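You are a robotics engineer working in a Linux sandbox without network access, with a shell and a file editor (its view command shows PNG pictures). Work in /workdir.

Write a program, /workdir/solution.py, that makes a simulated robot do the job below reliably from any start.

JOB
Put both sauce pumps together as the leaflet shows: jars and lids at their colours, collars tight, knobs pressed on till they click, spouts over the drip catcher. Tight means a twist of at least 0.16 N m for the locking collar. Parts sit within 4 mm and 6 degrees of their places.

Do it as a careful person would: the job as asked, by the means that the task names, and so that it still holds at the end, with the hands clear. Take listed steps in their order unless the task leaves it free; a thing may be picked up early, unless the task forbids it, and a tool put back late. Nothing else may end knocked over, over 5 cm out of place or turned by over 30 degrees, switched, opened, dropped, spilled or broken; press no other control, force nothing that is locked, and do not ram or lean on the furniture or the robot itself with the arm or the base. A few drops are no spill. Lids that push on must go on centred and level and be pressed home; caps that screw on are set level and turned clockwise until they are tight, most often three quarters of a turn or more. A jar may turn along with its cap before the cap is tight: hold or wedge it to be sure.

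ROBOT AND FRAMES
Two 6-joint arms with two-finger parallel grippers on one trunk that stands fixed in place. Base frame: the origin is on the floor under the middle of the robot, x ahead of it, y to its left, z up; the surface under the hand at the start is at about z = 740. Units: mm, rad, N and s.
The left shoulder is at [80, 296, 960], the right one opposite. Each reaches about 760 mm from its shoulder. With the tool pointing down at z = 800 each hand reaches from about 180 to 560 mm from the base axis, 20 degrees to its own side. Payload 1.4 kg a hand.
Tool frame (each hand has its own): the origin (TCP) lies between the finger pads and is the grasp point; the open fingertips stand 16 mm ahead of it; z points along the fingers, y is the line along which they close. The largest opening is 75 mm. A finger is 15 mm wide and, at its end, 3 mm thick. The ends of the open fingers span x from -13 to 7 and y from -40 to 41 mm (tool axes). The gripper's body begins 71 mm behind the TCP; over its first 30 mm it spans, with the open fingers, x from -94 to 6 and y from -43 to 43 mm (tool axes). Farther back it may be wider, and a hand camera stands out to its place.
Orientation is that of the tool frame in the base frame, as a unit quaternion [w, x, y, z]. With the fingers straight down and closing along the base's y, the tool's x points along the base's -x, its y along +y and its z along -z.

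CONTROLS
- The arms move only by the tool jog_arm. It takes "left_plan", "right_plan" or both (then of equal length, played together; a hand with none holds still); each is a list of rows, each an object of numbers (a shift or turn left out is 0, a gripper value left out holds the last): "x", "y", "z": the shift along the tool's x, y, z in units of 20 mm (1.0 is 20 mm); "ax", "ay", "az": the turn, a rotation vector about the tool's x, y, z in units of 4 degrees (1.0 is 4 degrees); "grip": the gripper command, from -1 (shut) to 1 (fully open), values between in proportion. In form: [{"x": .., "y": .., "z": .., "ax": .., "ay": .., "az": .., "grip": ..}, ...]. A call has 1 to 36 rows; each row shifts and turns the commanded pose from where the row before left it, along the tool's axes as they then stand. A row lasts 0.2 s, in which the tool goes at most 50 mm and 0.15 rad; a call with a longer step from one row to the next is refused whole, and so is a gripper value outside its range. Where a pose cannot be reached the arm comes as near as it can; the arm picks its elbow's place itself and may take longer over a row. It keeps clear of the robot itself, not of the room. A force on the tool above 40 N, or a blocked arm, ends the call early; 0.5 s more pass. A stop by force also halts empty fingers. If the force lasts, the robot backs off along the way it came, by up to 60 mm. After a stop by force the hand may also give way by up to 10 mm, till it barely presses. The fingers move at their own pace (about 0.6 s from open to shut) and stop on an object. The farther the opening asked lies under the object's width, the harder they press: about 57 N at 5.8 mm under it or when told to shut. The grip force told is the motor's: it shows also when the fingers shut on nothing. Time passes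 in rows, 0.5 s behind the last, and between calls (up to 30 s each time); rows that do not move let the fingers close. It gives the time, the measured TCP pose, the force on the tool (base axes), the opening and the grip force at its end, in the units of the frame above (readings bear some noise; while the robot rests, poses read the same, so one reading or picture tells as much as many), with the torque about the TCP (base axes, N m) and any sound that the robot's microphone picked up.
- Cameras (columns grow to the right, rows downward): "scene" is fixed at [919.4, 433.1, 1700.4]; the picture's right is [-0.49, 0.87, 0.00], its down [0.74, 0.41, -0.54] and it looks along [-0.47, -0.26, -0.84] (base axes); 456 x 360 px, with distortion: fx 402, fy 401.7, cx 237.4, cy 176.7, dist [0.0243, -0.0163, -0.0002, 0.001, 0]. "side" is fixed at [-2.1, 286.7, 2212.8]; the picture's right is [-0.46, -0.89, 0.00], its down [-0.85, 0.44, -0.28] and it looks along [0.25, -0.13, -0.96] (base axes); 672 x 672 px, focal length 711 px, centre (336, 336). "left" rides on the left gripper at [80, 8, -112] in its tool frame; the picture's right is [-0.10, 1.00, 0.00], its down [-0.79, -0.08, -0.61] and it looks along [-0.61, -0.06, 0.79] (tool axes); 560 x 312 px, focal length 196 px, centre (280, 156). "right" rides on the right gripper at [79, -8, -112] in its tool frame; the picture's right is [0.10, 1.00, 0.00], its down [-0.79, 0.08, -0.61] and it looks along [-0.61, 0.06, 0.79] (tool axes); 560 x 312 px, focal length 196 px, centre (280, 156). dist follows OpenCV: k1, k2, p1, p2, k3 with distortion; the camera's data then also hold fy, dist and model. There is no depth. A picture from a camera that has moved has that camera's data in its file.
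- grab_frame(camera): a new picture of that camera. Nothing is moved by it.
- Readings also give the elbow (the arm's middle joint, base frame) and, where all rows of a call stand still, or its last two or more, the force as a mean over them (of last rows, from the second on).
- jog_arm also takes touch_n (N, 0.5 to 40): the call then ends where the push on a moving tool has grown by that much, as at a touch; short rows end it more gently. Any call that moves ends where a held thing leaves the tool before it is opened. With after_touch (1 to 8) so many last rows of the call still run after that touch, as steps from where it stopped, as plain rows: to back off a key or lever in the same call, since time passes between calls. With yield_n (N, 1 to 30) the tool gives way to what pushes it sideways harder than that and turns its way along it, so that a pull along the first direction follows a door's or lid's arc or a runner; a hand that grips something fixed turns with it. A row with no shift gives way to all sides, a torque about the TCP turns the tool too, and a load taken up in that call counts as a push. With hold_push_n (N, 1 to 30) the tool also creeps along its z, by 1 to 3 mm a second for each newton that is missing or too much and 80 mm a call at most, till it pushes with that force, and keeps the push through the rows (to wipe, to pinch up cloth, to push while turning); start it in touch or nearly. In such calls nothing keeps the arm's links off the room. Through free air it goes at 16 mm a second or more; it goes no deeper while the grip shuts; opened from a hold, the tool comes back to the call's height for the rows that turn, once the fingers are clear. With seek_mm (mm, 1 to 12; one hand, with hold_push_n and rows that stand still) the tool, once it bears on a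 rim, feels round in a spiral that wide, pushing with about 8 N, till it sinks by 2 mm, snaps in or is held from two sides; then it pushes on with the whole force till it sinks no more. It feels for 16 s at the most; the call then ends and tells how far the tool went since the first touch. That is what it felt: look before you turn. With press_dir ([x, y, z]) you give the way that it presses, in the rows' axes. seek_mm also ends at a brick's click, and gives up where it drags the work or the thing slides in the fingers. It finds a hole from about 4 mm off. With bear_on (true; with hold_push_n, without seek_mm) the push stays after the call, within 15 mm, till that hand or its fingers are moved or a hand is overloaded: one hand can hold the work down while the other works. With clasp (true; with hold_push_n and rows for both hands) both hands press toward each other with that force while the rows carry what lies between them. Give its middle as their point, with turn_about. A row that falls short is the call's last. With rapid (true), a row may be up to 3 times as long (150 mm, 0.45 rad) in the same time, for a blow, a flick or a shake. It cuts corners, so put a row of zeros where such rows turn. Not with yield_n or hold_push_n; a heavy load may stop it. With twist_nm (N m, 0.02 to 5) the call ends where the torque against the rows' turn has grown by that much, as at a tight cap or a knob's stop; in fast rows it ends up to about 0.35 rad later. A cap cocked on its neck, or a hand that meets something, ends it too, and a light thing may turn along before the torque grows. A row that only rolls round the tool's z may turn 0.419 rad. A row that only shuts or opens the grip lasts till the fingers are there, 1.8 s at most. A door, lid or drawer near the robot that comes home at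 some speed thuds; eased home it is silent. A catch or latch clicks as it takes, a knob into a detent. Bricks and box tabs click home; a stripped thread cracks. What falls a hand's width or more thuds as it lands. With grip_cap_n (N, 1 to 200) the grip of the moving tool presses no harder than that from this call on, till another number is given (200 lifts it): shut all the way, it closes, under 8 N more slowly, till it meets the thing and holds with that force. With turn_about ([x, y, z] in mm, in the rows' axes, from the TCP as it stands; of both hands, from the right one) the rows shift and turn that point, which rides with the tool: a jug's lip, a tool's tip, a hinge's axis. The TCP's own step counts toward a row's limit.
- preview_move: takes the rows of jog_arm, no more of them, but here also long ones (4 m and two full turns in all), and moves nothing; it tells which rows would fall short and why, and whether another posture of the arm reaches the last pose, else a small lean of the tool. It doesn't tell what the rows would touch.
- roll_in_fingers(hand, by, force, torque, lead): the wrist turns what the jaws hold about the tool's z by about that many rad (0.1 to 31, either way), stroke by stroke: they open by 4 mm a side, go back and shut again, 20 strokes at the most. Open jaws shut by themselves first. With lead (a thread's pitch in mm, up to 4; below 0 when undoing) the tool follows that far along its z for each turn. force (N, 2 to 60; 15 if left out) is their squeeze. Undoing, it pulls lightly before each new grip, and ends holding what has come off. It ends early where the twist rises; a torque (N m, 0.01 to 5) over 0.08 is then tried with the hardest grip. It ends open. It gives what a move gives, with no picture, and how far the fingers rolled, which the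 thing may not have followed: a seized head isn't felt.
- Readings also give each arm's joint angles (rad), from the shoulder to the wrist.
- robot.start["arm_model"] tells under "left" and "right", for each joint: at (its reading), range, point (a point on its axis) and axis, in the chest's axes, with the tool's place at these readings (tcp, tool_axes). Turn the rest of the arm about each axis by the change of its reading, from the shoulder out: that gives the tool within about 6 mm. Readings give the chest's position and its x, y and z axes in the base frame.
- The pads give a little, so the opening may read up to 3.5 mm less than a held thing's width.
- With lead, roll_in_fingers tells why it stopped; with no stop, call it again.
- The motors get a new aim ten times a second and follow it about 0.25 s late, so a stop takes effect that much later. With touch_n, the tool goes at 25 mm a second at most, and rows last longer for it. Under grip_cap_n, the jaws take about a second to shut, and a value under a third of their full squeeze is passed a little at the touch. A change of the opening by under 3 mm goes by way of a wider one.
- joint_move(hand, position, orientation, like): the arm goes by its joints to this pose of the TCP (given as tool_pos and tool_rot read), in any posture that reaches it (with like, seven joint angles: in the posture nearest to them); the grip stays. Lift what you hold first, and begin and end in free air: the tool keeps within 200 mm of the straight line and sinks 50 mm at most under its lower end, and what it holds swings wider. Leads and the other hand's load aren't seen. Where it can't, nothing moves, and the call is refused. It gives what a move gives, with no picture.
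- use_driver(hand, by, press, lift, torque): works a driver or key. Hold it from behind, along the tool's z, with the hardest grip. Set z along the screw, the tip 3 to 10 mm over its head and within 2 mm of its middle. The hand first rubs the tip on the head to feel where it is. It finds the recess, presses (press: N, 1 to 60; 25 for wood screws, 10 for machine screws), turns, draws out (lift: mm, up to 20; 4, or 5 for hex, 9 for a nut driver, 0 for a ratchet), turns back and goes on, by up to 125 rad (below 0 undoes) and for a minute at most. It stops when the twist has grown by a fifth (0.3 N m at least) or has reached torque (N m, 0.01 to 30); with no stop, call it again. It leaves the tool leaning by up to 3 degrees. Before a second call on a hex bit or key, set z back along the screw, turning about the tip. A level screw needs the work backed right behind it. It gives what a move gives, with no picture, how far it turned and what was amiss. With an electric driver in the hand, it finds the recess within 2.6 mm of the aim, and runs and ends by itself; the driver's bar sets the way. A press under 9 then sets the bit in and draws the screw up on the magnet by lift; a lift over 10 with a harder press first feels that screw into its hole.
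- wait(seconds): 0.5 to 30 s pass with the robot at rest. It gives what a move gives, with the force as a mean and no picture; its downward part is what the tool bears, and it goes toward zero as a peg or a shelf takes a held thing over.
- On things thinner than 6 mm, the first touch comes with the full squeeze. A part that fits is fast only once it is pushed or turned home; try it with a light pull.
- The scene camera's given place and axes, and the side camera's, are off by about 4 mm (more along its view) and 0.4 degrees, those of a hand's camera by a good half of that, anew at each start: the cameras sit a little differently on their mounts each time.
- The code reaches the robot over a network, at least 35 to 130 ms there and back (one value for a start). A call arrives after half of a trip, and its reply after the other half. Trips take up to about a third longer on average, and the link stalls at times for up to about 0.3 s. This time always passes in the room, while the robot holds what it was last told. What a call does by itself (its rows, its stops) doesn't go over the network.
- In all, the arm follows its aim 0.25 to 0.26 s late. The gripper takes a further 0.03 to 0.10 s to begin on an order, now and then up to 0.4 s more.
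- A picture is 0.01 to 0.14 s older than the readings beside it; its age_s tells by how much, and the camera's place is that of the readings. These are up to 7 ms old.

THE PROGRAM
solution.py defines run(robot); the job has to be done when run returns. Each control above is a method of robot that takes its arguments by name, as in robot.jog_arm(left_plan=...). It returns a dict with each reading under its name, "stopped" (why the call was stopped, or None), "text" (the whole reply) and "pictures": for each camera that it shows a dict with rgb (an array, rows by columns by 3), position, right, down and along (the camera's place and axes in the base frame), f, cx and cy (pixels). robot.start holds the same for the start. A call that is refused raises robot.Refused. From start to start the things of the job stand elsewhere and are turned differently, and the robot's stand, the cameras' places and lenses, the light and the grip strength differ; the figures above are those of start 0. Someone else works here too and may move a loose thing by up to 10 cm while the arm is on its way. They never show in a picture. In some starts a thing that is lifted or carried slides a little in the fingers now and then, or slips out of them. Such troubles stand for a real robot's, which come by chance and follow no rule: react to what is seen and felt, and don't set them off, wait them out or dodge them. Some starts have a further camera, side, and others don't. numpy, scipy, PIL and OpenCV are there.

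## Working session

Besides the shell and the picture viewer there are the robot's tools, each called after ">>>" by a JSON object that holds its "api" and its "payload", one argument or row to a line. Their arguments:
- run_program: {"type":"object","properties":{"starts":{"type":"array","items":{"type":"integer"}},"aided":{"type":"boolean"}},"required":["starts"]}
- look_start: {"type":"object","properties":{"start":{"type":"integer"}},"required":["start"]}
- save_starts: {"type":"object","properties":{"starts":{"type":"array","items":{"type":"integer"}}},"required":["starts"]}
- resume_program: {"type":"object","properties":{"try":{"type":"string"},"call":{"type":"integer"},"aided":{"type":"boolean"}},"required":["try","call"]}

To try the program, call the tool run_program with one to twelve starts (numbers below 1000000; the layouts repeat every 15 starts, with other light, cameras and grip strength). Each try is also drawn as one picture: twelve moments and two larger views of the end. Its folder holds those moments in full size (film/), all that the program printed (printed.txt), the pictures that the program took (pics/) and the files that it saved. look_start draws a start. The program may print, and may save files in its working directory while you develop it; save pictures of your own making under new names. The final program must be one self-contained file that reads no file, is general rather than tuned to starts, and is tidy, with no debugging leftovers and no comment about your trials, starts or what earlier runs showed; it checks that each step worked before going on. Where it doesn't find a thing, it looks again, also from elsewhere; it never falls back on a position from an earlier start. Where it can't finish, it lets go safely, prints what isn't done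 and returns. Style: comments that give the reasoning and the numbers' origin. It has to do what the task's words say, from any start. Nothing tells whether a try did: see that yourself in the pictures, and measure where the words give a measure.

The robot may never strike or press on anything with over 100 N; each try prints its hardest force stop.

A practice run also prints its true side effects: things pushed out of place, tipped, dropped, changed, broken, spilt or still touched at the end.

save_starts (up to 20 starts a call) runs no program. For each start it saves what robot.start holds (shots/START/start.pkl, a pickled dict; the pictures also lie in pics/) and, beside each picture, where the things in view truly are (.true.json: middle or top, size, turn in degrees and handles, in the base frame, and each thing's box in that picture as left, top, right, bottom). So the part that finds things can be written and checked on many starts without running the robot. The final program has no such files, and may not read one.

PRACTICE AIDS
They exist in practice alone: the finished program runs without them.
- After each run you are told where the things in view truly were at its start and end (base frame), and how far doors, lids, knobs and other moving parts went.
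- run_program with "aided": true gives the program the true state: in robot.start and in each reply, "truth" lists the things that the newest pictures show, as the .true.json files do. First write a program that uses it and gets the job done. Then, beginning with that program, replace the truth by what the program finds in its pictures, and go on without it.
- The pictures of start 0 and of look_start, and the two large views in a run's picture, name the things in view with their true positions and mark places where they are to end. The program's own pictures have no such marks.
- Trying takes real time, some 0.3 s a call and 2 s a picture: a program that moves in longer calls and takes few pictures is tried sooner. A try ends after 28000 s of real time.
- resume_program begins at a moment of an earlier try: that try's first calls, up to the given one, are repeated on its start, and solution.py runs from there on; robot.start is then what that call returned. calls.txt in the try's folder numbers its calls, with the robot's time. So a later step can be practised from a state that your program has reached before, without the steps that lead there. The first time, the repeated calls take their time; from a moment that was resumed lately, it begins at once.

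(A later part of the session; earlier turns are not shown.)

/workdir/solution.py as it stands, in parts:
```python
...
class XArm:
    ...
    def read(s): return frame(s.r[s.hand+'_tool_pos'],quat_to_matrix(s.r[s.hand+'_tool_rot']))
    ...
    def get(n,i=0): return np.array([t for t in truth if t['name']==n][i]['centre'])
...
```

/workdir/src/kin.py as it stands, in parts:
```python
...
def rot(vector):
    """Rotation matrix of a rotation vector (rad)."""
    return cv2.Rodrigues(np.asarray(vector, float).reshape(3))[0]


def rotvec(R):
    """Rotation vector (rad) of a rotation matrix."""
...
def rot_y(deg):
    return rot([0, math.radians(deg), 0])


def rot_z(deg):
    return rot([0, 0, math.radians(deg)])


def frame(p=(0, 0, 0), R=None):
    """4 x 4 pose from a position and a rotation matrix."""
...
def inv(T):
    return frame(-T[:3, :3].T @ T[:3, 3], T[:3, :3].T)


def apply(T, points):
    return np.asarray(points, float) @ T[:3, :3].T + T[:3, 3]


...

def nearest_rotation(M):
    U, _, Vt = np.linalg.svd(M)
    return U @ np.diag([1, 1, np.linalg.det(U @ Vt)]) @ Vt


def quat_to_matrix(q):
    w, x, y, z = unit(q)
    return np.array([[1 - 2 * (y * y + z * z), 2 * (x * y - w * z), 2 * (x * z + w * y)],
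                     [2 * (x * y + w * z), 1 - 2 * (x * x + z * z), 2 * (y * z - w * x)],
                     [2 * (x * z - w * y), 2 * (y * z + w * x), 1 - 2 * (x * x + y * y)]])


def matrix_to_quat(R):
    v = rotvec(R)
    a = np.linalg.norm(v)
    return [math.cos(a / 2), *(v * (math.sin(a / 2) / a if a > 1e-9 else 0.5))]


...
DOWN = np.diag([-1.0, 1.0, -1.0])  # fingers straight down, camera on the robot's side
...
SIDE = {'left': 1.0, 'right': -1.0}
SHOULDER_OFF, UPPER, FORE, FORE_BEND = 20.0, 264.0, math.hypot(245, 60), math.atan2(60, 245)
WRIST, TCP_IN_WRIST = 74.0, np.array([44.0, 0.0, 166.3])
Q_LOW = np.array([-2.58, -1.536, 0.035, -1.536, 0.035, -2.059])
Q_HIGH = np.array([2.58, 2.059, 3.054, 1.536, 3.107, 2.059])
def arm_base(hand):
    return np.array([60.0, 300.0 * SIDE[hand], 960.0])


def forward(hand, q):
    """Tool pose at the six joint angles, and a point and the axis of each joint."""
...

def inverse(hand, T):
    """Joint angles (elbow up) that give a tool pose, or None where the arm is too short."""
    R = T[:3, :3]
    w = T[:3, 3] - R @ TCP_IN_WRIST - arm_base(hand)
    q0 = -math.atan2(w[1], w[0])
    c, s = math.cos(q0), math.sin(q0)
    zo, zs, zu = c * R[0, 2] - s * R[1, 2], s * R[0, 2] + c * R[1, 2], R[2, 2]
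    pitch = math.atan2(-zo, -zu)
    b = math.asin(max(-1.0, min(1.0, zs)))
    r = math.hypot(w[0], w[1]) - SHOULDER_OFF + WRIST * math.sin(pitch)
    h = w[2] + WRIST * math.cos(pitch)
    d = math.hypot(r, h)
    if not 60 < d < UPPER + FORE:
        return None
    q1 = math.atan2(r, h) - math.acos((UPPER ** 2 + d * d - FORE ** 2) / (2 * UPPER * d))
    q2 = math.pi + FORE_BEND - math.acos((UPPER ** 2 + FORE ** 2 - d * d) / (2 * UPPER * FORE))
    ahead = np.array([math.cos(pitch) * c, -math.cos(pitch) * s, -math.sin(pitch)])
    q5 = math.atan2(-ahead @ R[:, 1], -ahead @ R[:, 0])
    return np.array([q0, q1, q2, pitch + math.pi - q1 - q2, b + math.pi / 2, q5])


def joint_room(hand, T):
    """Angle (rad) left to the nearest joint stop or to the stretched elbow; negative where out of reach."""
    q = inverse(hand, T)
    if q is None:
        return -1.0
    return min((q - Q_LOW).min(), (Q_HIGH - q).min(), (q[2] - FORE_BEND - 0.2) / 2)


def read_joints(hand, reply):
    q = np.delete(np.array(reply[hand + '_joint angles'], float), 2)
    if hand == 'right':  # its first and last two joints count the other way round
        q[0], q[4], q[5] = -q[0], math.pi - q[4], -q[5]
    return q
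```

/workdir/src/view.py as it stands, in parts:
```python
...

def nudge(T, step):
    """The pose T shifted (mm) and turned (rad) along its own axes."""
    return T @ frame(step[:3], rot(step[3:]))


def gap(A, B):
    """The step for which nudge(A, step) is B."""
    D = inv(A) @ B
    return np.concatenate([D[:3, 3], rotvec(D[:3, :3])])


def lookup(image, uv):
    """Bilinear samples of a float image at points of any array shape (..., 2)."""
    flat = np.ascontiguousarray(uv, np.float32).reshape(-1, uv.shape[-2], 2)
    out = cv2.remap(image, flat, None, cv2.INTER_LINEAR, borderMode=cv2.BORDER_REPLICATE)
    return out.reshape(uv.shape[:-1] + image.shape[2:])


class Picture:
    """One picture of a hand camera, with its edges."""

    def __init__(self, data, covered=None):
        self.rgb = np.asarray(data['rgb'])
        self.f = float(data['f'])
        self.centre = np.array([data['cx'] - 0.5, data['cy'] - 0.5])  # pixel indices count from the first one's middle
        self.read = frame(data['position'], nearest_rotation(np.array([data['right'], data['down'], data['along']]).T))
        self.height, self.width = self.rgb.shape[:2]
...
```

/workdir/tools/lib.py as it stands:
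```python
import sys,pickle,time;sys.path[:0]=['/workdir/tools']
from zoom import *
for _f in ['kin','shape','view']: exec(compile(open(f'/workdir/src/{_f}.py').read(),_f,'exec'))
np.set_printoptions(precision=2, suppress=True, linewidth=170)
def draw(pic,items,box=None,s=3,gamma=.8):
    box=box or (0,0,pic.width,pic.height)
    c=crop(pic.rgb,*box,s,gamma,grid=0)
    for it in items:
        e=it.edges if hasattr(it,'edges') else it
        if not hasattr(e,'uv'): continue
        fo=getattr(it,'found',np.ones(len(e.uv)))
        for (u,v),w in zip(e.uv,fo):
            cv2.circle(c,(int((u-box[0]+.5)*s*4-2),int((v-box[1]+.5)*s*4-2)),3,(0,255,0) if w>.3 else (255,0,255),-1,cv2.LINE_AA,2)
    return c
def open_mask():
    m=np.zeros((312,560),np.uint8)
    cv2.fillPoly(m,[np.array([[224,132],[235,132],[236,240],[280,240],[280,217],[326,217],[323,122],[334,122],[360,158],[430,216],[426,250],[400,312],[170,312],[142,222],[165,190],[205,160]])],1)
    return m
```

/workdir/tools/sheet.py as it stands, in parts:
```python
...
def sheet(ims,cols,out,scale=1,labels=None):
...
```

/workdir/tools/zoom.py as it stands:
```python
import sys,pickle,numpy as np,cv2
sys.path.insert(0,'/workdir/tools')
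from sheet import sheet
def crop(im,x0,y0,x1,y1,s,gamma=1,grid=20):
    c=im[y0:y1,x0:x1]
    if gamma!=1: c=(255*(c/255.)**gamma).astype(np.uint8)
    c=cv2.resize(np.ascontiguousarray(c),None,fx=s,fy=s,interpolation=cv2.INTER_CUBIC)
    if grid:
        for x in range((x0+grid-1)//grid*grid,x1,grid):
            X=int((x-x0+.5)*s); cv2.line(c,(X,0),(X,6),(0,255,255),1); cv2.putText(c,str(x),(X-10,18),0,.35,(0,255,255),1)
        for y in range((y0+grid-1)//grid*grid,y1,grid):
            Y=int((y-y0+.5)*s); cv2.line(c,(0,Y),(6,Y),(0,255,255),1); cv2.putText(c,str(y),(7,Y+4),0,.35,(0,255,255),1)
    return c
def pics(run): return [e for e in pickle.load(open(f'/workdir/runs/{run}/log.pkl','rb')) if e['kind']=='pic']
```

View /workdir/view/a.png

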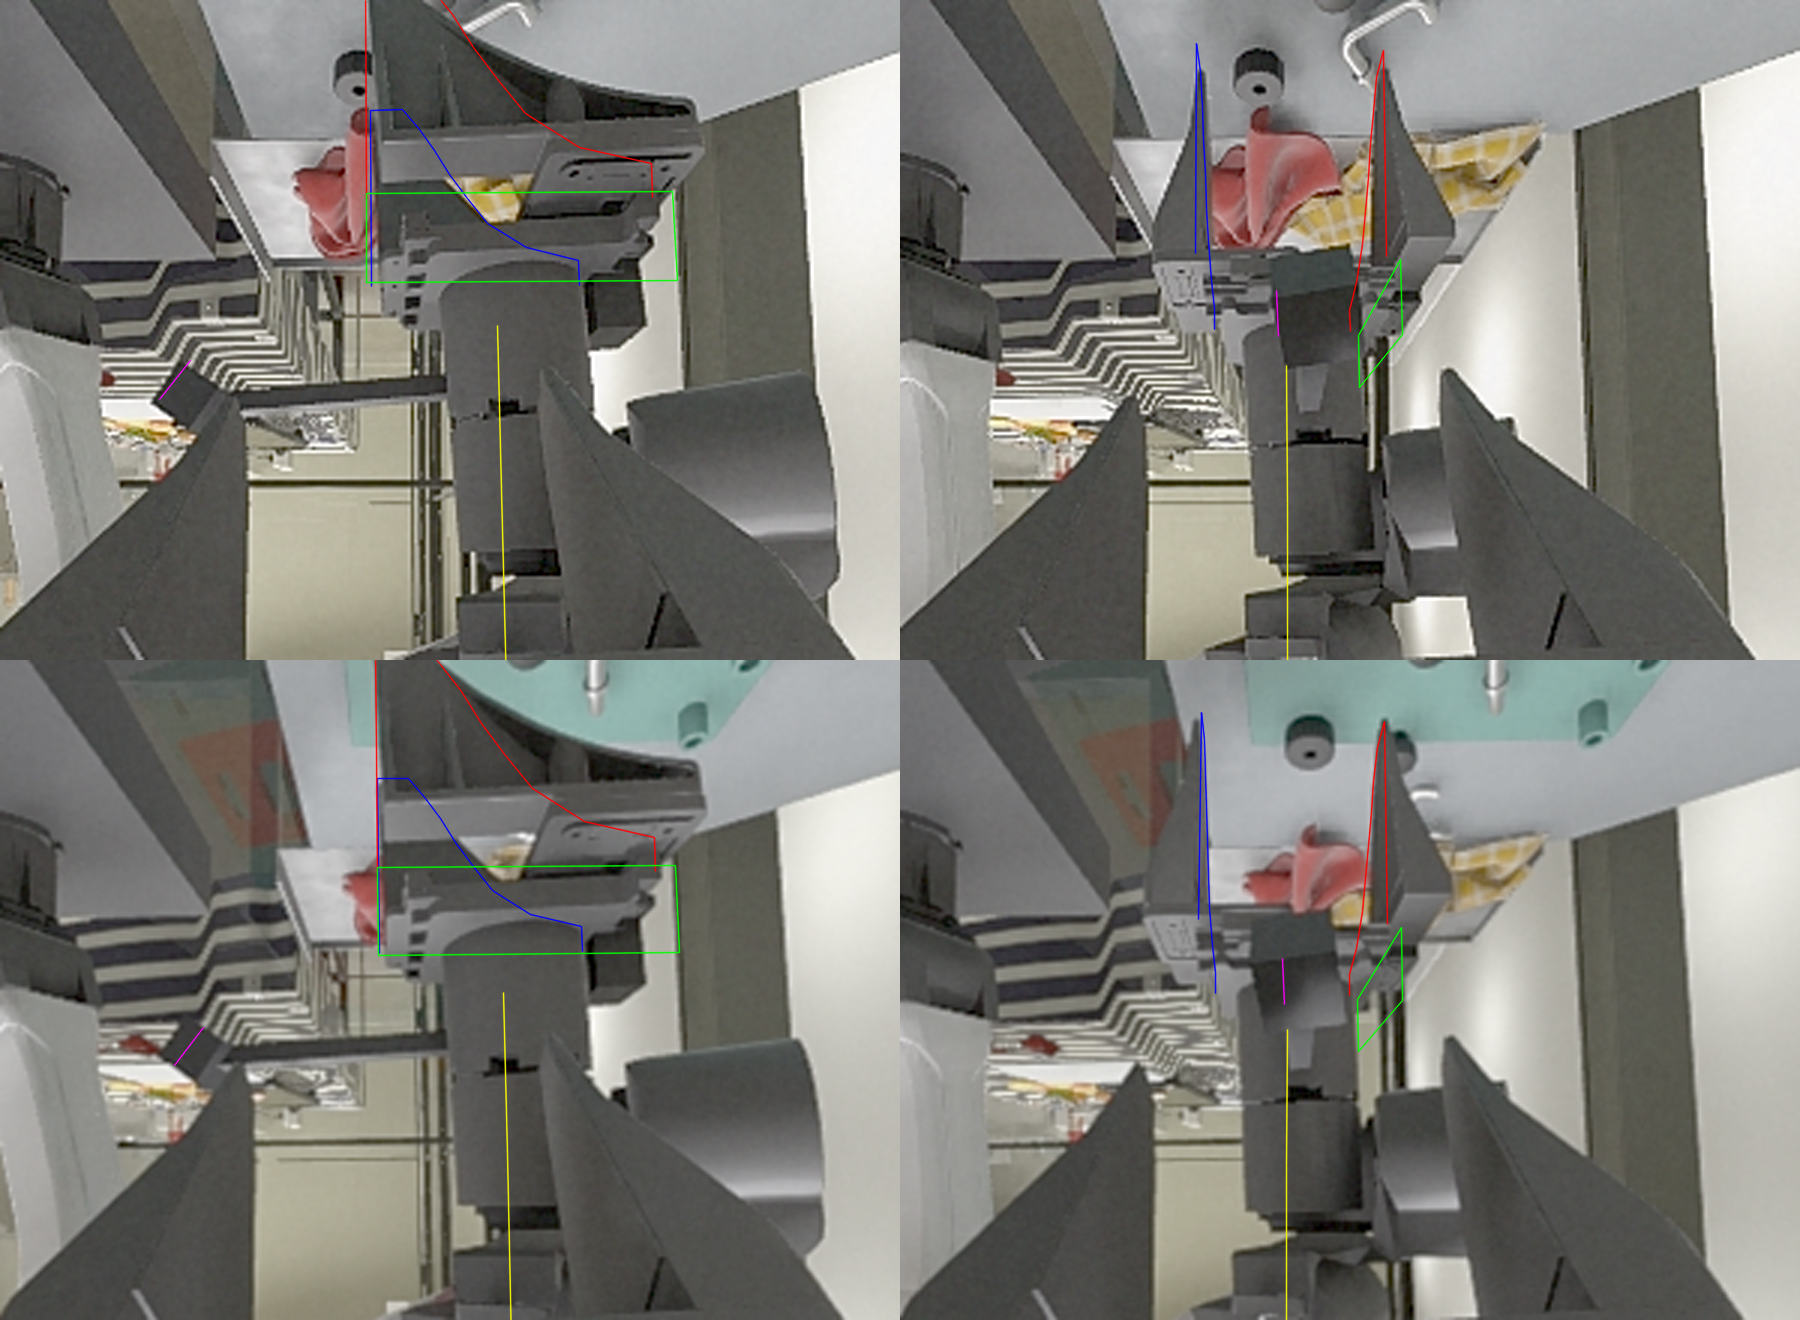

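```bash
cd /workdir; head -20 runs/004_start6/calls.txt | cut -c1-200; grep -n joint_move runs/004_start6/calls.txt | head -5| cut -c1-200; cd tools; python3 - <<'E'
from lib import *
e=pics('004_start6')[3]; print({k:v for k,v in e['pic'].items() if k!='rgb'})
d=pickle.load(open('/workdir/shots/0/start.pkl','rb')); print([k for k in d]); print(d['text'][:1500] if 'text' in d else '')
L=pics('004_start6'); idx=[2,9,18,24,28,31,62,66,70,76,83,87]
sheet([L[i]['pic']['rgb'] for i in idx],3,'/workdir/view/a.png',1.2,idx)
E
```

```text
1 0.8 s joint_move
2 1.7 s joint_move
3 4.3 s jog_arm
4 8.7 s jog_arm
5 8.7 s grab_frame
6 11.9 s jog_arm
7 11.9 s grab_frame
8 16.1 s jog_arm
9 16.2 s grab_frame
10 18.2 s jog_arm
11 18.2 s grab_frame
12 21.0 s jog_arm
13 21.1 s grab_frame
14 24.2 s jog_arm
15 24.3 s grab_frame
16 30.3 s jog_arm
17 30.3 s grab_frame
18 33.9 s jog_arm
19 34.0 s grab_frame
20 37.5 s jog_arm
1:1 0.8 s joint_move
2:2 1.7 s joint_move
199:199 291.6 s joint_move
211:211 304.3 s joint_move
{'position': array([ 369.2,  265.9, 1042.5]), 'right': array([ 0.99, -0.02,  0.12]), 'down': array([-0.08, -0.84,  0.54]), 'along': array([ 0.09, -0.54, -0.84]), 'f': 195.9, 'cx': 280.0, 'cy': 156.0, 'age_s': 0.037}
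['stopped', 'text', 'time_s', 'left_tool_pos', 'left_tool_rot', 'left_contact_force', 'left_torque', 'left_grip_width', 'left_grip_force', 'left_joint angles', 'left_elbow', 'right_tool_pos', 'right_tool_rot', 'right_contact_force', 'right_torque', 'right_grip_width', 'right_grip_force', 'right_joint angles', 'right_elbow', 'chest position', 'chest axes', 'pictures', 'arm_model']
time_s: 0.0
left_tool_pos: [318.4, 234.0, 974.3]
left_tool_rot: [0.002, 0.001, 1.0, 0.003]
left_contact_force: [-0.2, 0.0, -0.1]
left_torque: [-0.01, 0.0, -0.05]
left_grip_width: 75.0
left_grip_force: 0.0
left_joint angles: [0.218, 0.14, 0.0, 1.698, 1.3, 1.578, 0.216]
left_elbow: [114.9, 288.1, 1221.1]
right_tool_pos: [292.3, -421.0, 1022.5]
right_tool_rot: [0.002, 0.002, 1.0, -0.006]
right_contact_force: [-1.7, -0.6, 0.4]
right_torque: [0.0, 0.0, -0.04]
right_grip_width: 75.0
right_grip_force: 0.0
right_joint angles: [-0.408, 0.117, 0.0, 1.531, 1.485, 1.58, -0.407]
right_elbow: [107.0, -319.9, 1222.1]
chest position: [0.1, 0.1, 960.1]
chest axes: [[1.0, -0.0002, 0.0], [0.0002, 1.0, 0.0], [0.0, 0.0, 1.0]]
```

View /workdir/view/a.png

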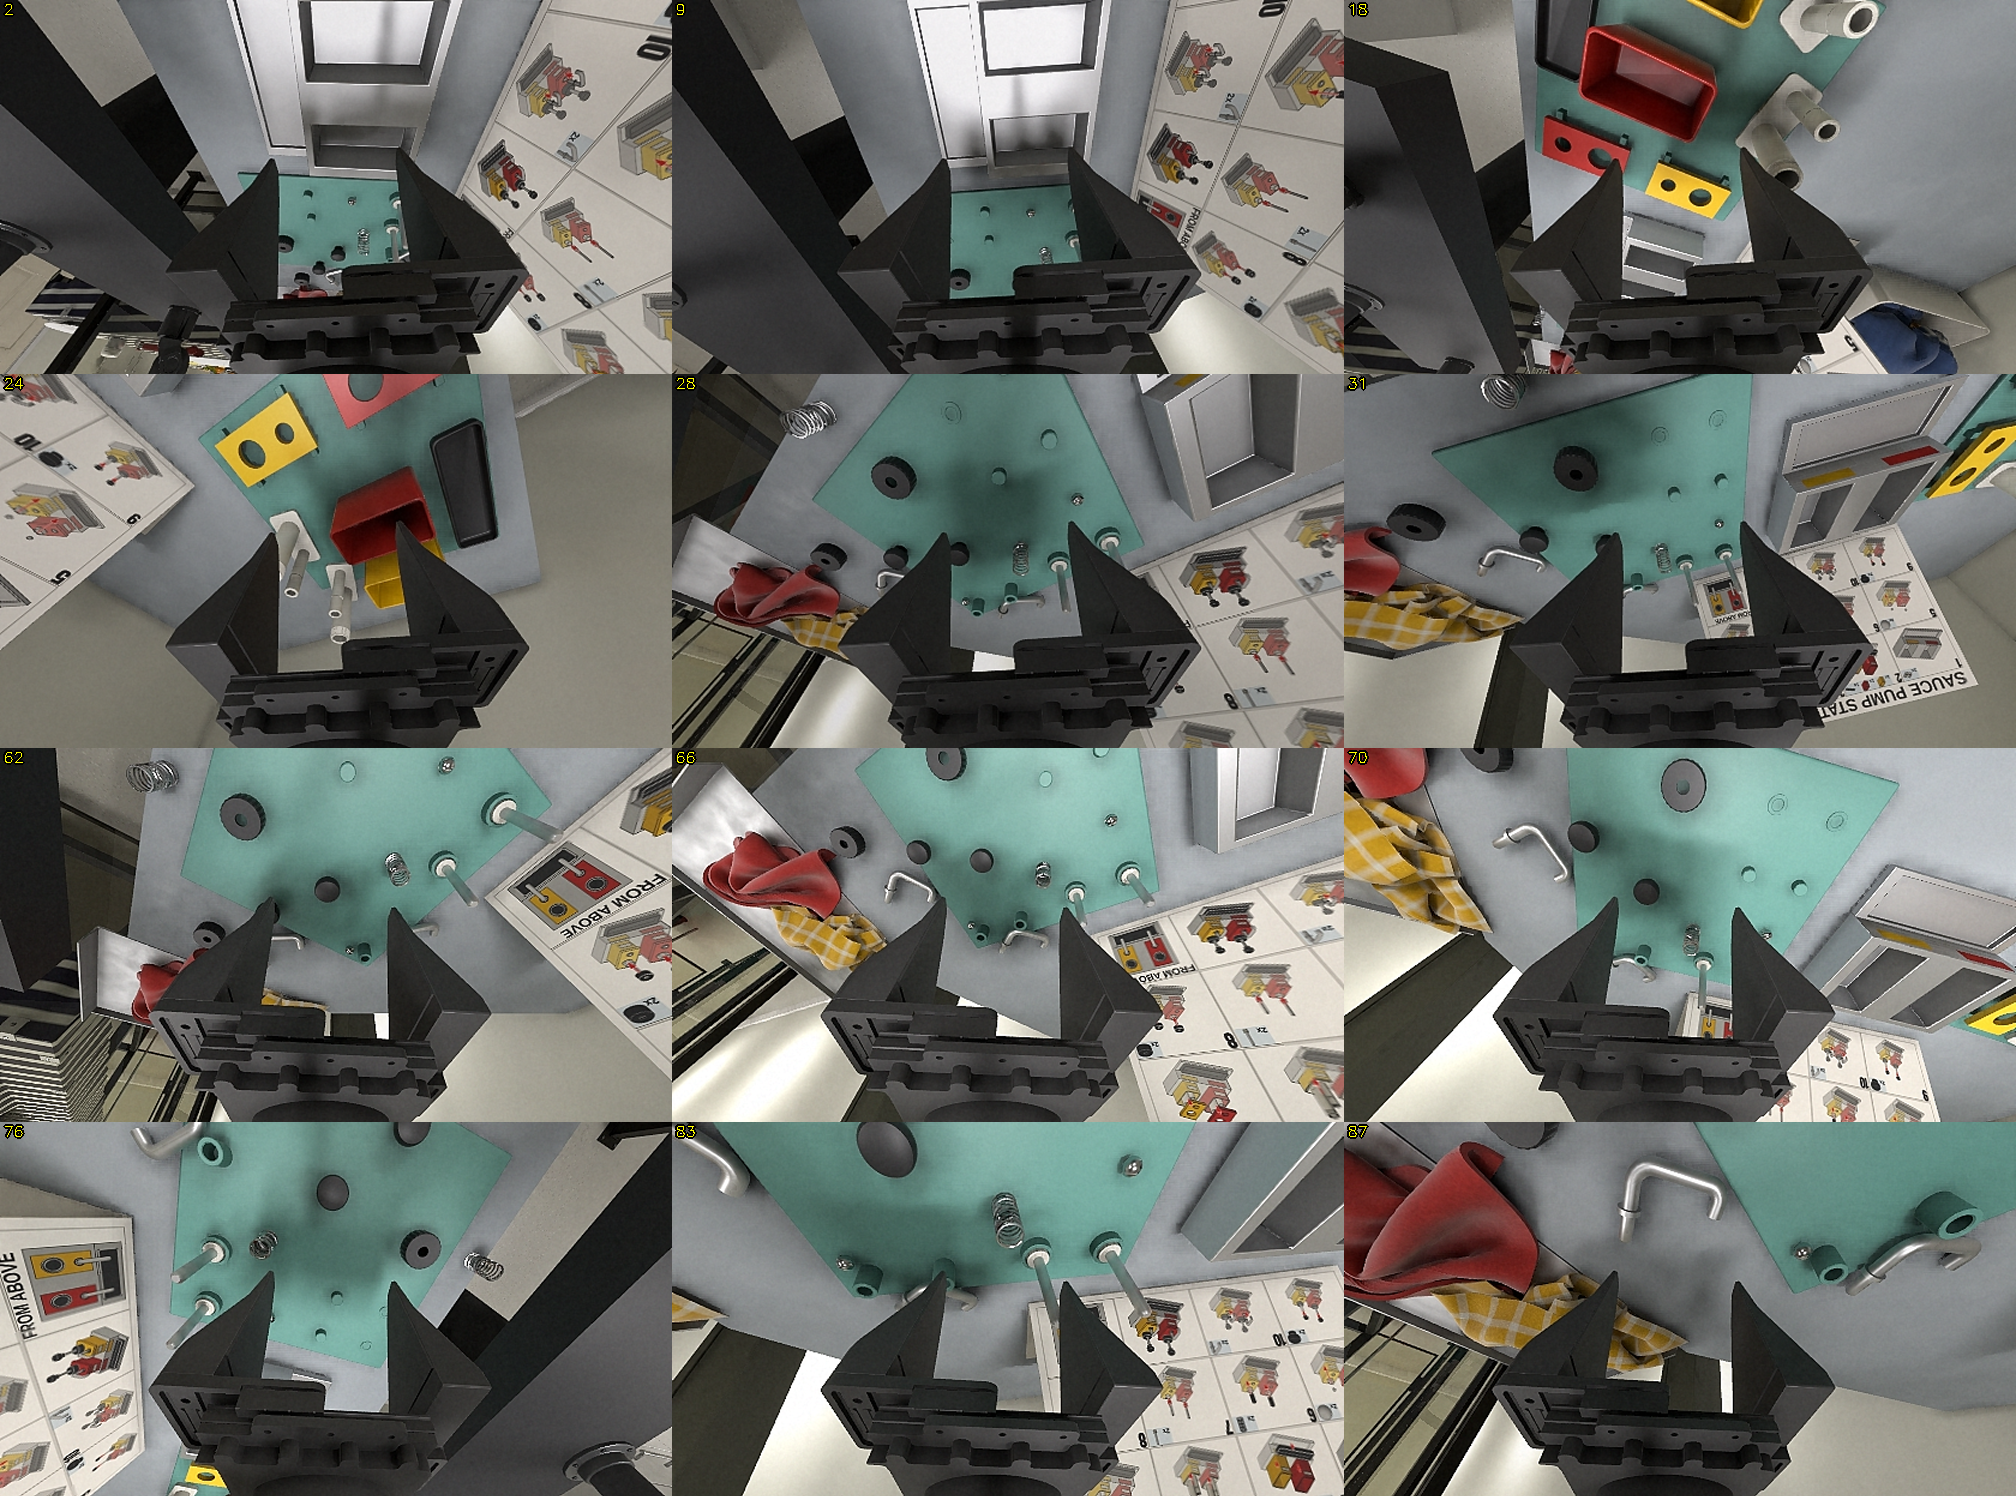

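```bash
cd /workdir/tools; export OMP_NUM_THREADS=1; timeout 500 python3 err.py 2>&1 | grep -A1 -E "raw|off" | grep -v '^--' | grep -v '^   0'
```

```text
004_start6 left 55 raw [2.83 6.37 2.05 1.1  0.84 1.51]
     off [-0.45 -0.11 -0.42  0.31 -1.37 -1.55] cam [-0.13  1.23  1.68 -0.24  0.18  0.18] 
     flex [-0.    0.06  0.17  0.49  0.11  0.09] lash [-0.2  -0.07 -0.02 -0.07 -0.04 -0.02] base [10.32  1.83  0.77 -0.14 -0.53 -0.3 ]
004_start6 right 29 raw [5.73 7.52 5.8  2.53 3.13 1.76]
     off [ 0.24 -0.51  0.4   3.12 -0.47 -1.87] cam [ 2.22  0.75 -3.19  0.08  0.08  0.02] 
     flex [0.   0.05 0.02 1.   0.24 0.06] lash [-0.23 -0.04  0.05  0.08 -0.11  0.03] base [10.81 -5.79  0.68 -0.18  0.15  0.29]
004_start7 left 54 raw [4.8  3.61 2.84 1.44 0.86 0.72]
     off [-0.52  0.08 -1.63  0.81  0.61  0.5 ] cam [ 1.77  2.92 -0.94 -0.23  0.03 -0.05] 
     flex [-0.    0.05  0.41  0.65 -0.95  0.06] lash [-0.17 -0.06 -0.04 -0.02 -0.04 -0.03] base [13.6  -1.59  0.71 -0.13 -0.56 -0.42]
004_start7 right 29 raw [2.91 3.41 5.76 0.67 1.05 1.19]
     off [ 0.32  0.54 -2.22  1.21  0.2  -0.93] cam [-2.89  1.   -5.44 -0.02 -0.13  0.02] 
     flex [-0.    0.06  0.27  0.19 -0.68  0.13] lash [-0.13  0.04  0.1  -0.01 -0.08  0.02] base [ 5.37 -2.29 -0.24 -0.04 -0.31  0.15]
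004_start10 left 53 raw [2.25 1.8  1.09 0.64 0.57 1.25]
     off [-0.15 -0.02 -1.02 -0.65 -0.63 -1.23] cam [-0.84  0.18 -0.87 -0.12 -0.08 -0.01] 
     flex [-0.    0.01  0.22  0.05  0.66 -0.01] lash [-0.16 -0.03 -0.02 -0.01 -0.1  -0.03] base [ 2.01 -0.1  -0.39 -0.02 -0.29 -0.06]
004_start10 right 31 raw [2.45 4.09 4.76 1.   1.65 0.52]
     off [ 0.33 -0.05 -1.24  1.8   0.1  -0.43] cam [ 0.61 -2.05 -2.62 -0.07 -0.02 -0.01] 
     flex [-0.    0.06  0.17  0.78  0.43  0.05] lash [-0.16 -0.03  0.01 -0.08 -0.08  0.06] base [ 9.13 -4.17  0.76 -0.19 -0.35  0.25]
```

```bash
cd /workdir; python3 - <<'E'
s=open('src/kin.py').read()
a=s.index('def inverse(hand, T):'); b=s.index('def read_joints')
s=s[:a]+'''def inverse(hand, T):
    """Joint angles (elbow up) for a tool pose, or for a stack of them. Too far a pose gets the stretched arm."""
    x, y, z = T[..., :3, 0], T[..., :3, 1], T[..., :3, 2]
    w = T[..., :3, 3] - TCP_IN_WRIST[0] * x - TCP_IN_WRIST[2] * z - arm_base(hand)
    q0 = -np.arctan2(w[..., 1], w[..., 0])
    c, s = np.cos(q0), np.sin(q0)
    pitch = np.arctan2(s * z[..., 1] - c * z[..., 0], -z[..., 2])
    b = np.arcsin(np.clip(s * z[..., 0] + c * z[..., 1], -1, 1))
    r = np.hypot(w[..., 0], w[..., 1]) - SHOULDER_OFF + WRIST * np.sin(pitch)
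    h = w[..., 2] + WRIST * np.cos(pitch)
    d = np.clip(np.hypot(r, h), 30, UPPER + FORE - 1e-6)
    q1 = np.arctan2(r, h) - np.arccos((UPPER ** 2 + d * d - FORE ** 2) / (2 * UPPER * d))
    q2 = math.pi + FORE_BEND - np.arccos((UPPER ** 2 + FORE ** 2 - d * d) / (2 * UPPER * FORE))
    ahead = np.stack([np.cos(pitch) * c, -np.cos(pitch) * s, -np.sin(pitch)], -1)
    q5 = np.arctan2(-(ahead * y).sum(-1), -(ahead * x).sum(-1))
    return np.stack([q0, q1, q2, pitch + math.pi - q1 - q2, b + math.pi / 2, q5], -1)


def joint_room(q):
    """Angle (rad) left to the nearest joint stop or to the stretched elbow; negative where out of reach."""
    return np.minimum(np.minimum(q - Q_LOW, Q_HIGH - q).min(-1), (q[..., 2] - FORE_BEND - 0.25) / 2)


def tool_jacobian(hand, q):
    """How the tool shifts and turns, along its own axes, with each joint."""
    T, points, axes = forward(hand, q)
    return np.hstack([np.cross(axes, T[:3, 3] - points) @ T[:3, :3], axes @ T[:3, :3]]).T


def gravity_torque(hand, q):
    """Torque (N m) of the links' weight about each joint, from rough masses (kg) at the links' middles."""
    T, points, axes = forward(hand, q)
    masses = [((points[2] + points[3]) / 2, 1.0, 3), (points[4], 0.8, 4), (apply(T, [-40, 0, -100]), 0.9, 6),
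              ((points[1] + points[2]) / 2, 1.2, 2)]
    torque = np.zeros(6)
    for at, mass, joints in masses:
        arm = at - points[:joints]
        torque[:joints] += 9.8e-3 * mass * (axes[:joints, 1] * arm[:, 0] - axes[:joints, 0] * arm[:, 1])
    return torque
'''
s=s.replace('''def nearest_rotation(M):''','''def nudge(T, step):
    """The pose T shifted (mm) and turned (rad) along its own axes."""
    return T @ frame(step[:3], rot(step[3:]))


def gap(A, B):
    """The step for which nudge(A, step) is B."""
    D = inv(A) @ B
    return np.concatenate([D[:3, 3], rotvec(D[:3, :3])])


def adjoint(T):
    """Takes a small step along the axes of T to the same step along the axes that T is given in."""
    R = T[:3, :3]
    A = np.zeros((6, 6))
    A[:3, :3] = A[3:, 3:] = R
    A[:3, 3:] = np.cross(T[:3, 3], R.T).T
    return A


def between(A, B, part):
    """The pose that part of the way from A to B."""
    return nudge(A, gap(A, B) * part)


def nearest_rotation(M):''')
open('src/kin.py','w').write(s)
v=open('src/view.py').read()
a=v.index('def nudge'); b=v.index('def lookup')
open('src/view.py','w').write(v[:a]+v[b:])
E
cat > src/arm.py <<'E'


# ---------------------------------------------------------------- moving an arm

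# A joint comes to rest short of its command by this much (rad), when moved down and up: its friction.
LAG = np.array([[-4, -13, -11, -6, -7, -5], [4, 13, 6, 7.5, 7, 6]]) / 1000
LEVER = np.array([400, 450, 330, 240, 170, 60])  # mm that the tool and its load move for one rad of each joint

# Why the true tool is not where it is read, as (usual value, spread); all are refined from the pictures.
OFFSET, FLEX, PLAY, BASE, WOBBLE = slice(0, 6), slice(6, 12), slice(12, 18), slice(18, 24), slice(24, 30)
ARM_USUAL = np.concatenate([np.radians([0, 0, -0.5, 0.7, 0, 0]),  # joint zeros
                            np.radians([0, 0.05, 0.22, 0.55, 0.3, 0.3]),  # give under gravity, per N m
                            np.radians([-0.17, -0.03, 0, -0.03, -0.08, 0]),  # play, taken up against the motor
                            np.zeros(12)])  # the arm's foot, and a rest that changes with the posture
ARM_SPREAD = np.concatenate([np.radians([1.0, 1.0, 1.5, 2.0, 1.3, 1.5]), np.radians([0.01, 0.05, 0.2, 0.4, 0.5, 0.4]),
                             np.radians([0.05, 0.04, 0.05, 0.06, 0.06, 0.06]),
                             [3, 3, 3, 0.004, 0.004, 0.004], [0.9, 0.9, 0.9, 0.003, 0.003, 0.003]])


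class Trouble(Exception):
    """A step did not go as planned; the caller looks again and tries anew."""


class Arm:
    """One arm. Poses that go in and out are true ones; the readings' error and the joints' lag are made up for here."""

    def __init__(self, robot, hand):
        self.robot, self.hand = robot, hand
        self.error = ARM_USUAL.copy()
        self.lag = np.zeros(6)  # command less reading
        self.aim = None  # the commanded pose, where it is known
        self.held = None
        self.take(robot.start)

    def take(self, reply):
        self.reply = reply
        self.read = frame(reply[self.hand + '_tool_pos'], quat_to_matrix(reply[self.hand + '_tool_rot']))
        self.q = inverse(self.hand, self.read)
        self.width = float(reply[self.hand + '_grip_width'])
        self.force = np.array(reply[self.hand + '_contact_force'], float)
        if self.aim is not None:
            self.lag = inverse(self.hand, self.aim) - self.q

    def joint_terms(self, q, lag):
        return np.hstack([np.eye(6), np.diag(gravity_torque(self.hand, q)), np.diag(np.tanh(lag / 0.003))])

    def foot(self):
        base = frame(arm_base(self.hand))
        return nudge(base, self.error[BASE]) @ inv(base)

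    def pose(self):
        """Where the tool truly is."""
        q = self.q + self.joint_terms(self.q, self.lag) @ self.error[:18]
        return self.foot() @ nudge(forward(self.hand, q)[0], self.error[WOBBLE])

    def sensitivity(self):
        """How pose() changes with each term of the error."""
        return np.hstack([tool_jacobian(self.hand, self.q) @ self.joint_terms(self.q, self.lag),
                          adjoint(inv(self.read) @ frame(arm_base(self.hand))), np.eye(6)])

    def joints_for(self, T, start=None):
        """The joint readings at which the tool truly has the pose T, when it comes from the readings start."""
        true = inverse(self.hand, inv(self.foot()) @ T @ inv(nudge(np.eye(4), self.error[WOBBLE])))
        q = true - self.joint_terms(true, self.lag) @ self.error[:18]
        way = q - (self.q if start is None else start)
        return true - self.joint_terms(q, np.where(np.abs(way) > 0.0005, np.sign(way) * LAG[1], self.lag)) @ self.error[:18]

    def jog(self, rows, **options):
        self.take(self.robot.jog_arm(**{self.hand + '_plan': rows}, **options))
        return self.reply['stopped']

    def resync(self):
        """Makes the commanded pose known again, after a call in which the robot chose its own way."""
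        target = forward(self.hand, self.q + np.clip(self.lag, LAG[0], LAG[1]))[0]
        self.aim = target
        self.take(self.robot.joint_move(hand=self.hand, position=[float(v) for v in target[:3, 3]],
                                        orientation=[float(v) for v in matrix_to_quat(target[:3, :3])]))

    def rows_to(self, commands):
        """Rows that lead the commanded pose through the given ones, within the limits of 50 mm and 0.15 rad a row."""
        rows = []
        for T in commands:
            whole = gap(self.aim, T)
            n = max(1, math.ceil(max(np.linalg.norm(whole[:3]) / 49, np.linalg.norm(whole[3:]) / 0.148)))
            for k in range(n):
                step = gap(self.aim, T) / (n - k)
                self.aim = nudge(self.aim, step)
                rows.append(dict(zip(('x', 'y', 'z', 'ax', 'ay', 'az'),
                                     map(float, np.concatenate([step[:3] / 20, np.degrees(step[3:]) / 4])))))
        return rows

    def run(self, rows, **options):
        for first in range(0, len(rows), 36):
            stopped = self.jog(rows[first:first + 36], **options)
            if stopped or any('out of reach' in key and key.startswith(self.hand) for key in self.reply):
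                self.aim = None
                raise Trouble(f'the {self.hand} arm was stopped: {stopped or "out of reach"}')

    def follow(self, path, opening=None, share=1.0, **options):
        """Goes through joint readings, one to a row. Each command leads by the lag that its joint will have."""
        if self.aim is None:
            self.resync()
        commands, at, lag = [], self.q, np.clip(self.lag, 2 * LAG[0], 2 * LAG[1])
        for q in path:
            way = q - at
            moving = np.abs(way) * LEVER > 0.1
            usual = np.where(way > 0, LAG[1], LAG[0])
            # A joint that goes on the same way by a little keeps the lag that it has shown.
            keeps = (lag * way > 0) & (np.abs(q - self.q) < 0.03) & (np.abs(lag) > 0.5 * np.abs(usual))
            lag = np.where(moving & ~keeps, share * usual, lag)
            at = np.where(moving, q, at)
            commands.append(forward(self.hand, at + lag)[0])
        rows = self.rows_to(commands)
        if opening is not None:
            rows[0]['grip'] = float(opening / 37.5 - 1)
        self.run(rows, **options)

    def line(self, T, pace, start=None):
        """Joint readings along the straight line to the true pose T, about pace mm apart."""
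        at, A = (self.q, self.pose()) if start is None else start
        whole = gap(A, T)
        n = max(1, math.ceil(max(np.linalg.norm(whole[:3]), 340 * np.linalg.norm(whole[3:])) / pace))
        path = []
        for k in range(n):
            at = self.joints_for(between(A, T, (k + 1) / n), at)
            path.append(at)
        return path

    def swing(self, q, start, pace=44.0):
        """Joint readings evenly from start to q, no farther apart than a row can go."""
        poses = [forward(self.hand, start + (q - start) * k / 8)[0] for k in range(9)]
        steps = [gap(A, B) for A, B in zip(poses, poses[1:])]
        n = max(1, math.ceil(8 * max(max(np.linalg.norm(s[:3]), 340 * np.linalg.norm(s[3:])) for s in steps) / pace))
        return [start + (q - start) * (k + 1) / n for k in range(n)]

    def settle(self, T, within=0.5, point=(0, 0, 0), tries=5):
        """Creeps up on the pose T till the point (tool axes) is within so many mm. Reversals are made a little short,
        since a joint is easy to move on, and hard to take back."""
        for _ in range(tries):
            miss = gap(self.pose(), T)
            if np.linalg.norm(miss[:3] + np.cross(miss[3:], point)) < within and np.linalg.norm(miss[3:]) < 0.012:
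                return True
            self.follow([self.joints_for(T)], share=0.75)
        return False
E
cat > src/x3.py <<'E'
import pickle,time
np.set_printoptions(precision=2, suppress=True, linewidth=160)
CAM_NOM={'left':frame([80,8,-112],nearest_rotation(np.array([[-.1,1,0],[-.79,-.08,-.61],[-.61,-.06,.79]]).T)),
         'right':frame([79,-8,-112],nearest_rotation(np.array([[.1,1,0],[-.79,.08,-.61],[-.61,.06,.79]]).T))}
def tool_at(hand,az,r,z,tilt,roll=0):
    R=rot_z(az*SIDE[hand])
    return frame(arm_base(hand)*[1,1,0]+R@[r,0,z],R@rot_y(-tilt)@rot_z(roll*SIDE[hand])@DOWN)
SURVEY={'left':[(-30,300,960,-10,0),(-25,400,960,10,10),(10,430,960,15,-10),(35,420,960,10,10),(45,300,960,-12,-15),(5,290,960,-12,0),(-45,380,950,0,-50)],
 'right':[(-35,300,950,-12,0),(-45,400,950,0,20),(-25,420,950,10,0),(0,420,950,10,-10),(10,290,950,-12,0),(-10,360,930,0,60),(-55,400,950,8,-30)]}
def strip(r): return {k:v for k,v in r.items() if k not in('text','pictures','truth')}
def run(robot):
    log=[]; A={h:Arm(robot,h) for h in SIDE}
    def snap(a,tag):
        r=robot.grab_frame(camera=a.hand); a.take(r)
        log.append(dict(kind='pic',tag=tag,hand=a.hand,cam=a.hand,lag=a.lag.copy(),pic=r['pictures'][a.hand],truth=r.get('truth'),r=strip(r)))
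    def go(a,T,**k):
        try: a.follow(a.swing(a.joints_for(T),a.q),**k)
        except Trouble as e: print(e,a.reply['text'][:300])
    for a in A.values(): log.append(dict(kind='pic',tag='start',hand=a.hand,cam=a.hand,lag=a.lag.copy(),pic=robot.start['pictures'][a.hand],truth=robot.start.get('truth'),r=strip(robot.start)))
    go(A['right'],tool_at('right',20,270,980,0))
    for h,a in A.items():
        for k,v in enumerate(SURVEY[h]):
            T=tool_at(h,*v); go(a,T,opening=0); 
            errs=[np.linalg.norm(gap(a.pose(),T)[:3])]
            if k in(1,4):
                for i in range(4):
                    a.settle(T,.05,tries=1); errs.append(np.linalg.norm(gap(a.pose(),T)[:3]))
                print(h,k,np.array(errs),a.lag*1000)
            snap(a,'survey')
        go(a,tool_at(h,20,270,980,0),opening=75); snap(a,'park')
    pickle.dump(log,open('log.pkl','wb'))
E
cat src/kin.py src/arm.py src/x3.py > solution.py; python3 - <<'E'
exec(open('/workdir/solution.py').read())
for h in SURVEY:
    for v in SURVEY[h]+[(20,270,980,0)]:
        T=tool_at(h,*v); q=inverse(h,T); C=T@CAM_NOM[h]; f=lambda u,v:(lambda d:(C[:3,3]+d*(740-C[2,3])/d[2])[:2].round())(C[:3,:3]@[(u-280)/196,(v-156)/196,1])
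        print(h,v,joint_room(q).round(2),np.abs(forward(h,q)[0]-T).max().round(6),T[:3,3].round(),'top',f(0,0),f(280,0),f(560,0),'mid',f(280,125))
E
```

```text
left (-30, 300, 960, -10, 0) 0.07 0.0 [320. 150. 960.] top [ -18. -104.] [216. 220.] [441. 532.] mid [364. 114.]
left (-25, 400, 960, 10, 10) 0.32 0.0 [423. 131. 960.] top [ 249. -194.] [377. 145.] [502. 476.] mid [566.  74.]
left (10, 430, 960, 15, -10) 0.35 0.0 [483. 375. 960.] top [419.  66.] [454. 393.] [496. 779.] mid [668. 374.]
left (35, 420, 960, 10, 10) 0.27 0.0 [404. 541. 960.] top [599. 228.] [369. 509.] [145. 782.] mid [525. 637.]
left (45, 300, 960, -12, -15) 0.03 0.0 [272. 512. 960.] top [334.  47.] [160. 443.] [ 12. 778.] mid [326. 519.]
left (5, 290, 960, -12, 0) 0.05 0.0 [349. 325. 960.] top [209. -84.] [215. 322.] [221. 710.] mid [398. 320.]
left (-45, 380, 950, 0, -50) 0.19 0.0 [329.  31. 950.] top [ -9. 182.] [345. 115.] [699.  48.] mid [311. -63.]
left (20, 270, 980, 0) 0.21 0.0 [314. 392. 980.] top [328. -10.] [231. 371.] [134. 753.] mid [422. 420.]
right (-35, 300, 950, -12, 0) 0.07 0.0 [ 306. -128.  950.] top [ 450. -495.] [ 204. -210.] [-54.  88.] mid [338. -95.]
right (-45, 400, 950, 0, 20) 0.09 0.0 [343. -17. 950.] top [ 455. -370.] [271. -60.] [ 87. 249.] mid [426.  32.]
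right (-25, 420, 950, 10, 0) 0.31 0.0 [ 441. -123.  950.] top [ 582. -455.] [ 401. -151.] [227. 142.] mid [570. -51.]
right (0, 420, 950, 10, -10) 0.31 0.0 [ 480. -300.  950.] top [ 536. -677.] [ 435. -323.] [345.  -5.] mid [ 623. -271.]
right (10, 290, 950, -12, 0) 0.09 0.0 [ 346. -350.  950.] top [ 188. -712.] [ 215. -336.] [244.  57.] mid [ 392. -350.]
right (-10, 360, 930, 0, 60) 0.32 0.0 [ 415. -237.  930.] top [ 118. -421.] [ 354. -179.] [590.  62.] mid [ 476. -298.]
right (-55, 400, 950, 8, -30) 0.32 0.0 [289.  28. 950.] top [696. -27.] [307. -33.] [-16. -38.] mid [306. 157.]
right (20, 270, 980, 0) 0.21 0.0 [ 314. -392.  980.] top [ 134. -753.] [ 232. -372.] [329.   9.] mid [ 423. -421.]
```

```bash
cd /workdir; python3 - <<'E'
s=open('src/x3.py').read()
s=s.replace("    pickle.dump(log,open('log.pkl','wb'))\n","""    pickle.dump(log,open('log.pkl','wb'))
    if abs(robot.start['left_tool_pos'][0]-318.4)<.5: probe(robot,A)
def long_rows(a,Ts):
    rows=[];at=a.aim
    for T in Ts:
        s=gap(at,T); at=T; rows.append(dict(zip(('x','y','z','ax','ay','az'),map(float,np.r_[s[:3]/20,np.degrees(s[3:])/4]))))
    return rows
def probe(robot,A):
    out=[]; a=A['right']; t=time.time()
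    for y in(-420,-300,-160,0):
      for x in (150,190,230,270):
        for roll in (0,90):
            az=math.degrees(math.atan2(y+300,x-60)); R=rot_z(az+roll)@DOWN
            r=robot.preview_move(right_plan=long_rows(a,[frame([330,y,900],R),frame([330,y,757],R),frame([x,y,757],R)]))
            out.append(((x,y,roll),r))
    print('t',time.time()-t); print(out[0][1]); print(out[-2][1])
    # handover: the left hand upright at H, the right one level, pointing at it from below
    H=np.array([400,30,900.]); l=A['left']
    l.follow(l.swing(l.joints_for(frame(H,rot_z(-45)@DOWN)),l.q),opening=30); 
    R=rot_z(45)@rot_y(-90)@DOWN
    for dz in(-70,-55,-45,-35,-25):
        r=robot.preview_move(right_plan=long_rows(a,[frame(l.read[:3,3]+[-60,-150,dz],R),frame(l.read[:3,3]+[-70,-70,dz],R),frame(l.read[:3,3]+[-20,-20,dz],R),frame(l.read[:3,3]+[0,0,dz],R)]))
        out.append((('hand',dz),r))
    pickle.dump(out,open('probe.pkl','wb'))
""")
open('src/x3.py','w').write(s)
E
cat src/kin.py src/arm.py src/x3.py > solution.py
```

```text
(no output)
```

>>> {"api": "run_program", "payload": {
  "starts": [0,13],
  "aided": true
}}

```text
start 0: the program crashed; ended at 4 s after 5 calls; force stops 0; side effects: none; picture: runs/005_start0/film.png
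truly, at the start (base frame, mm): pump stand middle [486.0, 165.0, 766.0], turned -90.0 degrees; drip catcher middle [278.0, 525.0, 756.0], turned 87.0 degrees; red sauce jar middle [419.0, 478.0, 790.0], turned -86.0 degrees; pump body middle [596.0, 551.0, 799.0], turned -44.0 degrees; red jar lid middle [370.0, 349.0, 764.0], turned -86.0 degrees; valve ball middle [479.0, -95.0, 755.0], turned 65.0 degrees; pump spring middle [364.0, 69.0, 750.0], turned -178.0 degrees; pump plunger middle [550.0, -5.0, 792.0], turned -90.0 degrees; pump spout middle [468.0, -153.0, 756.0], turned -76.0 degrees; yellow sauce jar middle [413.0, 569.0, 790.0], turned -86.0 degrees; pump body middle [542.0, 435.0, 800.0], turned 87.0 degrees; yellow jar lid middle [513.0, 359.0, 764.0], turned -86.0 degrees; valve ball middle [331.0, 99.0, 747.0], turned -24.0 degrees; pump spring middle [661.0, -107.0, 762.0], turned -80.0 degrees; pump plunger middle [550.0, -75.0, 792.0], turned -90.0 degrees; pump spout middle [588.0, -263.0, 748.0], turned 105.0 degrees
truly, at the end (base frame, mm): pump stand middle [486.0, 165.0, 766.0], turned -90.0 degrees; drip catcher middle [278.0, 525.0, 756.0], turned 87.0 degrees; red sauce jar middle [419.0, 478.0, 790.0], turned -86.0 degrees; pump body middle [596.0, 551.0, 799.0], turned -44.0 degrees; red jar lid middle [370.0, 349.0, 764.0], turned -86.0 degrees; valve ball middle [479.0, -95.0, 755.0], turned 65.0 degrees; pump spring middle [364.0, 69.0, 750.0], turned -178.0 degrees; pump plunger middle [550.0, -5.0, 792.0], turned -90.0 degrees; pump spout middle [468.0, -153.0, 756.0], turned -76.0 degrees; yellow sauce jar middle [413.0, 569.0, 790.0], turned -86.0 degrees; pump body middle [542.0, 435.0, 800.0], turned 87.0 degrees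; yellow jar lid middle [513.0, 359.0, 764.0], turned -86.0 degrees; valve ball middle [331.0, 99.0, 747.0], turned -24.0 degrees; pump spring middle [661.0, -107.0, 762.0], turned -80.0 degrees; pump plunger middle [550.0, -75.0, 792.0], turned -90.0 degrees; pump spout middle [588.0, -263.0, 748.0], turned 105.0 degrees
Traceback (most recent call last):
  File "solution.py", line 355, in run
    snap(a,'survey')
    ~~~~^^^^^^^^^^^^
  File "solution.py", line 340, in snap
    r=robot.grab_frame(camera=a.hand); a.take(r)
                                       ~~~~~~^^^
  File "solution.py", line 219, in take
    self.read = frame(reply[self.hand + '_tool_pos'], quat_to_matrix(reply[self.hand + '_tool_rot']))
                      ~~~~~^^^^^^^^^^^^^^^^^^^^^^^^^
KeyError: 'left_tool_pos'

start 13: the program crashed; ended at 6 s after 5 calls; force stops 0; side effects: none; picture: runs/005_start13/film.png
truly, at the start (base frame, mm): pump stand middle [296.0, 118.0, 766.0], turned -18.0 degrees; drip catcher middle [183.0, 488.0, 755.0], turned 87.0 degrees; red sauce jar middle [327.0, 420.0, 790.0], turned -90.0 degrees; pump body middle [606.0, 552.0, 792.0], turned 152.0 degrees; red jar lid middle [270.0, 295.0, 764.0], turned -90.0 degrees; valve ball middle [174.0, -32.0, 747.0], turned -65.0 degrees; pump spring middle [220.0, -382.0, 762.0], turned 52.0 degrees; pump plunger middle [450.0, -55.0, 792.0], turned -90.0 degrees; pump spout middle [505.0, -190.0, 754.0], turned 164.0 degrees; yellow sauce jar middle [288.0, 636.0, 782.0], turned -71.0 degrees; pump body middle [484.0, 437.0, 800.0], turned 152.0 degrees; yellow jar lid middle [413.0, 295.0, 764.0], turned -90.0 degrees; valve ball middle [266.0, -60.0, 755.0], turned -174.0 degrees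; pump spring middle [498.0, 159.0, 762.0], turned -12.0 degrees; pump plunger middle [450.0, -125.0, 792.0], turned -90.0 degrees; pump spout middle [483.0, -320.0, 750.0], turned 121.0 degrees
truly, at the end (base frame, mm): pump stand middle [296.0, 118.0, 766.0], turned -18.0 degrees; drip catcher middle [183.0, 488.0, 755.0], turned 87.0 degrees; red sauce jar middle [327.0, 420.0, 790.0], turned -90.0 degrees; pump body middle [606.0, 552.0, 792.0], turned 152.0 degrees; red jar lid middle [270.0, 295.0, 764.0], turned -90.0 degrees; valve ball middle [174.0, -32.0, 747.0], turned -65.0 degrees; pump spring middle [220.0, -382.0, 762.0], turned 52.0 degrees; pump plunger middle [450.0, -55.0, 792.0], turned -90.0 degrees; pump spout middle [505.0, -190.0, 754.0], turned 164.0 degrees; yellow sauce jar middle [288.0, 636.0, 782.0], turned -71.0 degrees; pump body middle [484.0, 437.0, 800.0], turned 152.0 degrees; yellow jar lid middle [413.0, 295.0, 764.0], turned -90.0 degrees; valve ball middle [266.0, -60.0, 755.0], turned -174.0 degrees; pump spring middle [498.0, 159.0, 762.0], turned -12.0 degrees; pump plunger middle [450.0, -125.0, 792.0], turned -90.0 degrees; pump spout middle [483.0, -320.0, 750.0], turned 121.0 degrees
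Traceback (most recent call last):
  File "solution.py", line 355, in run
    snap(a,'survey')
    ~~~~^^^^^^^^^^^^
  File "solution.py", line 340, in snap
    r=robot.grab_frame(camera=a.hand); a.take(r)
                                       ~~~~~~^^^
  File "solution.py", line 219, in take
    self.read = frame(reply[self.hand + '_tool_pos'], quat_to_matrix(reply[self.hand + '_tool_rot']))
                      ~~~~~^^^^^^^^^^^^^^^^^^^^^^^^^
KeyError: 'left_tool_pos'
```

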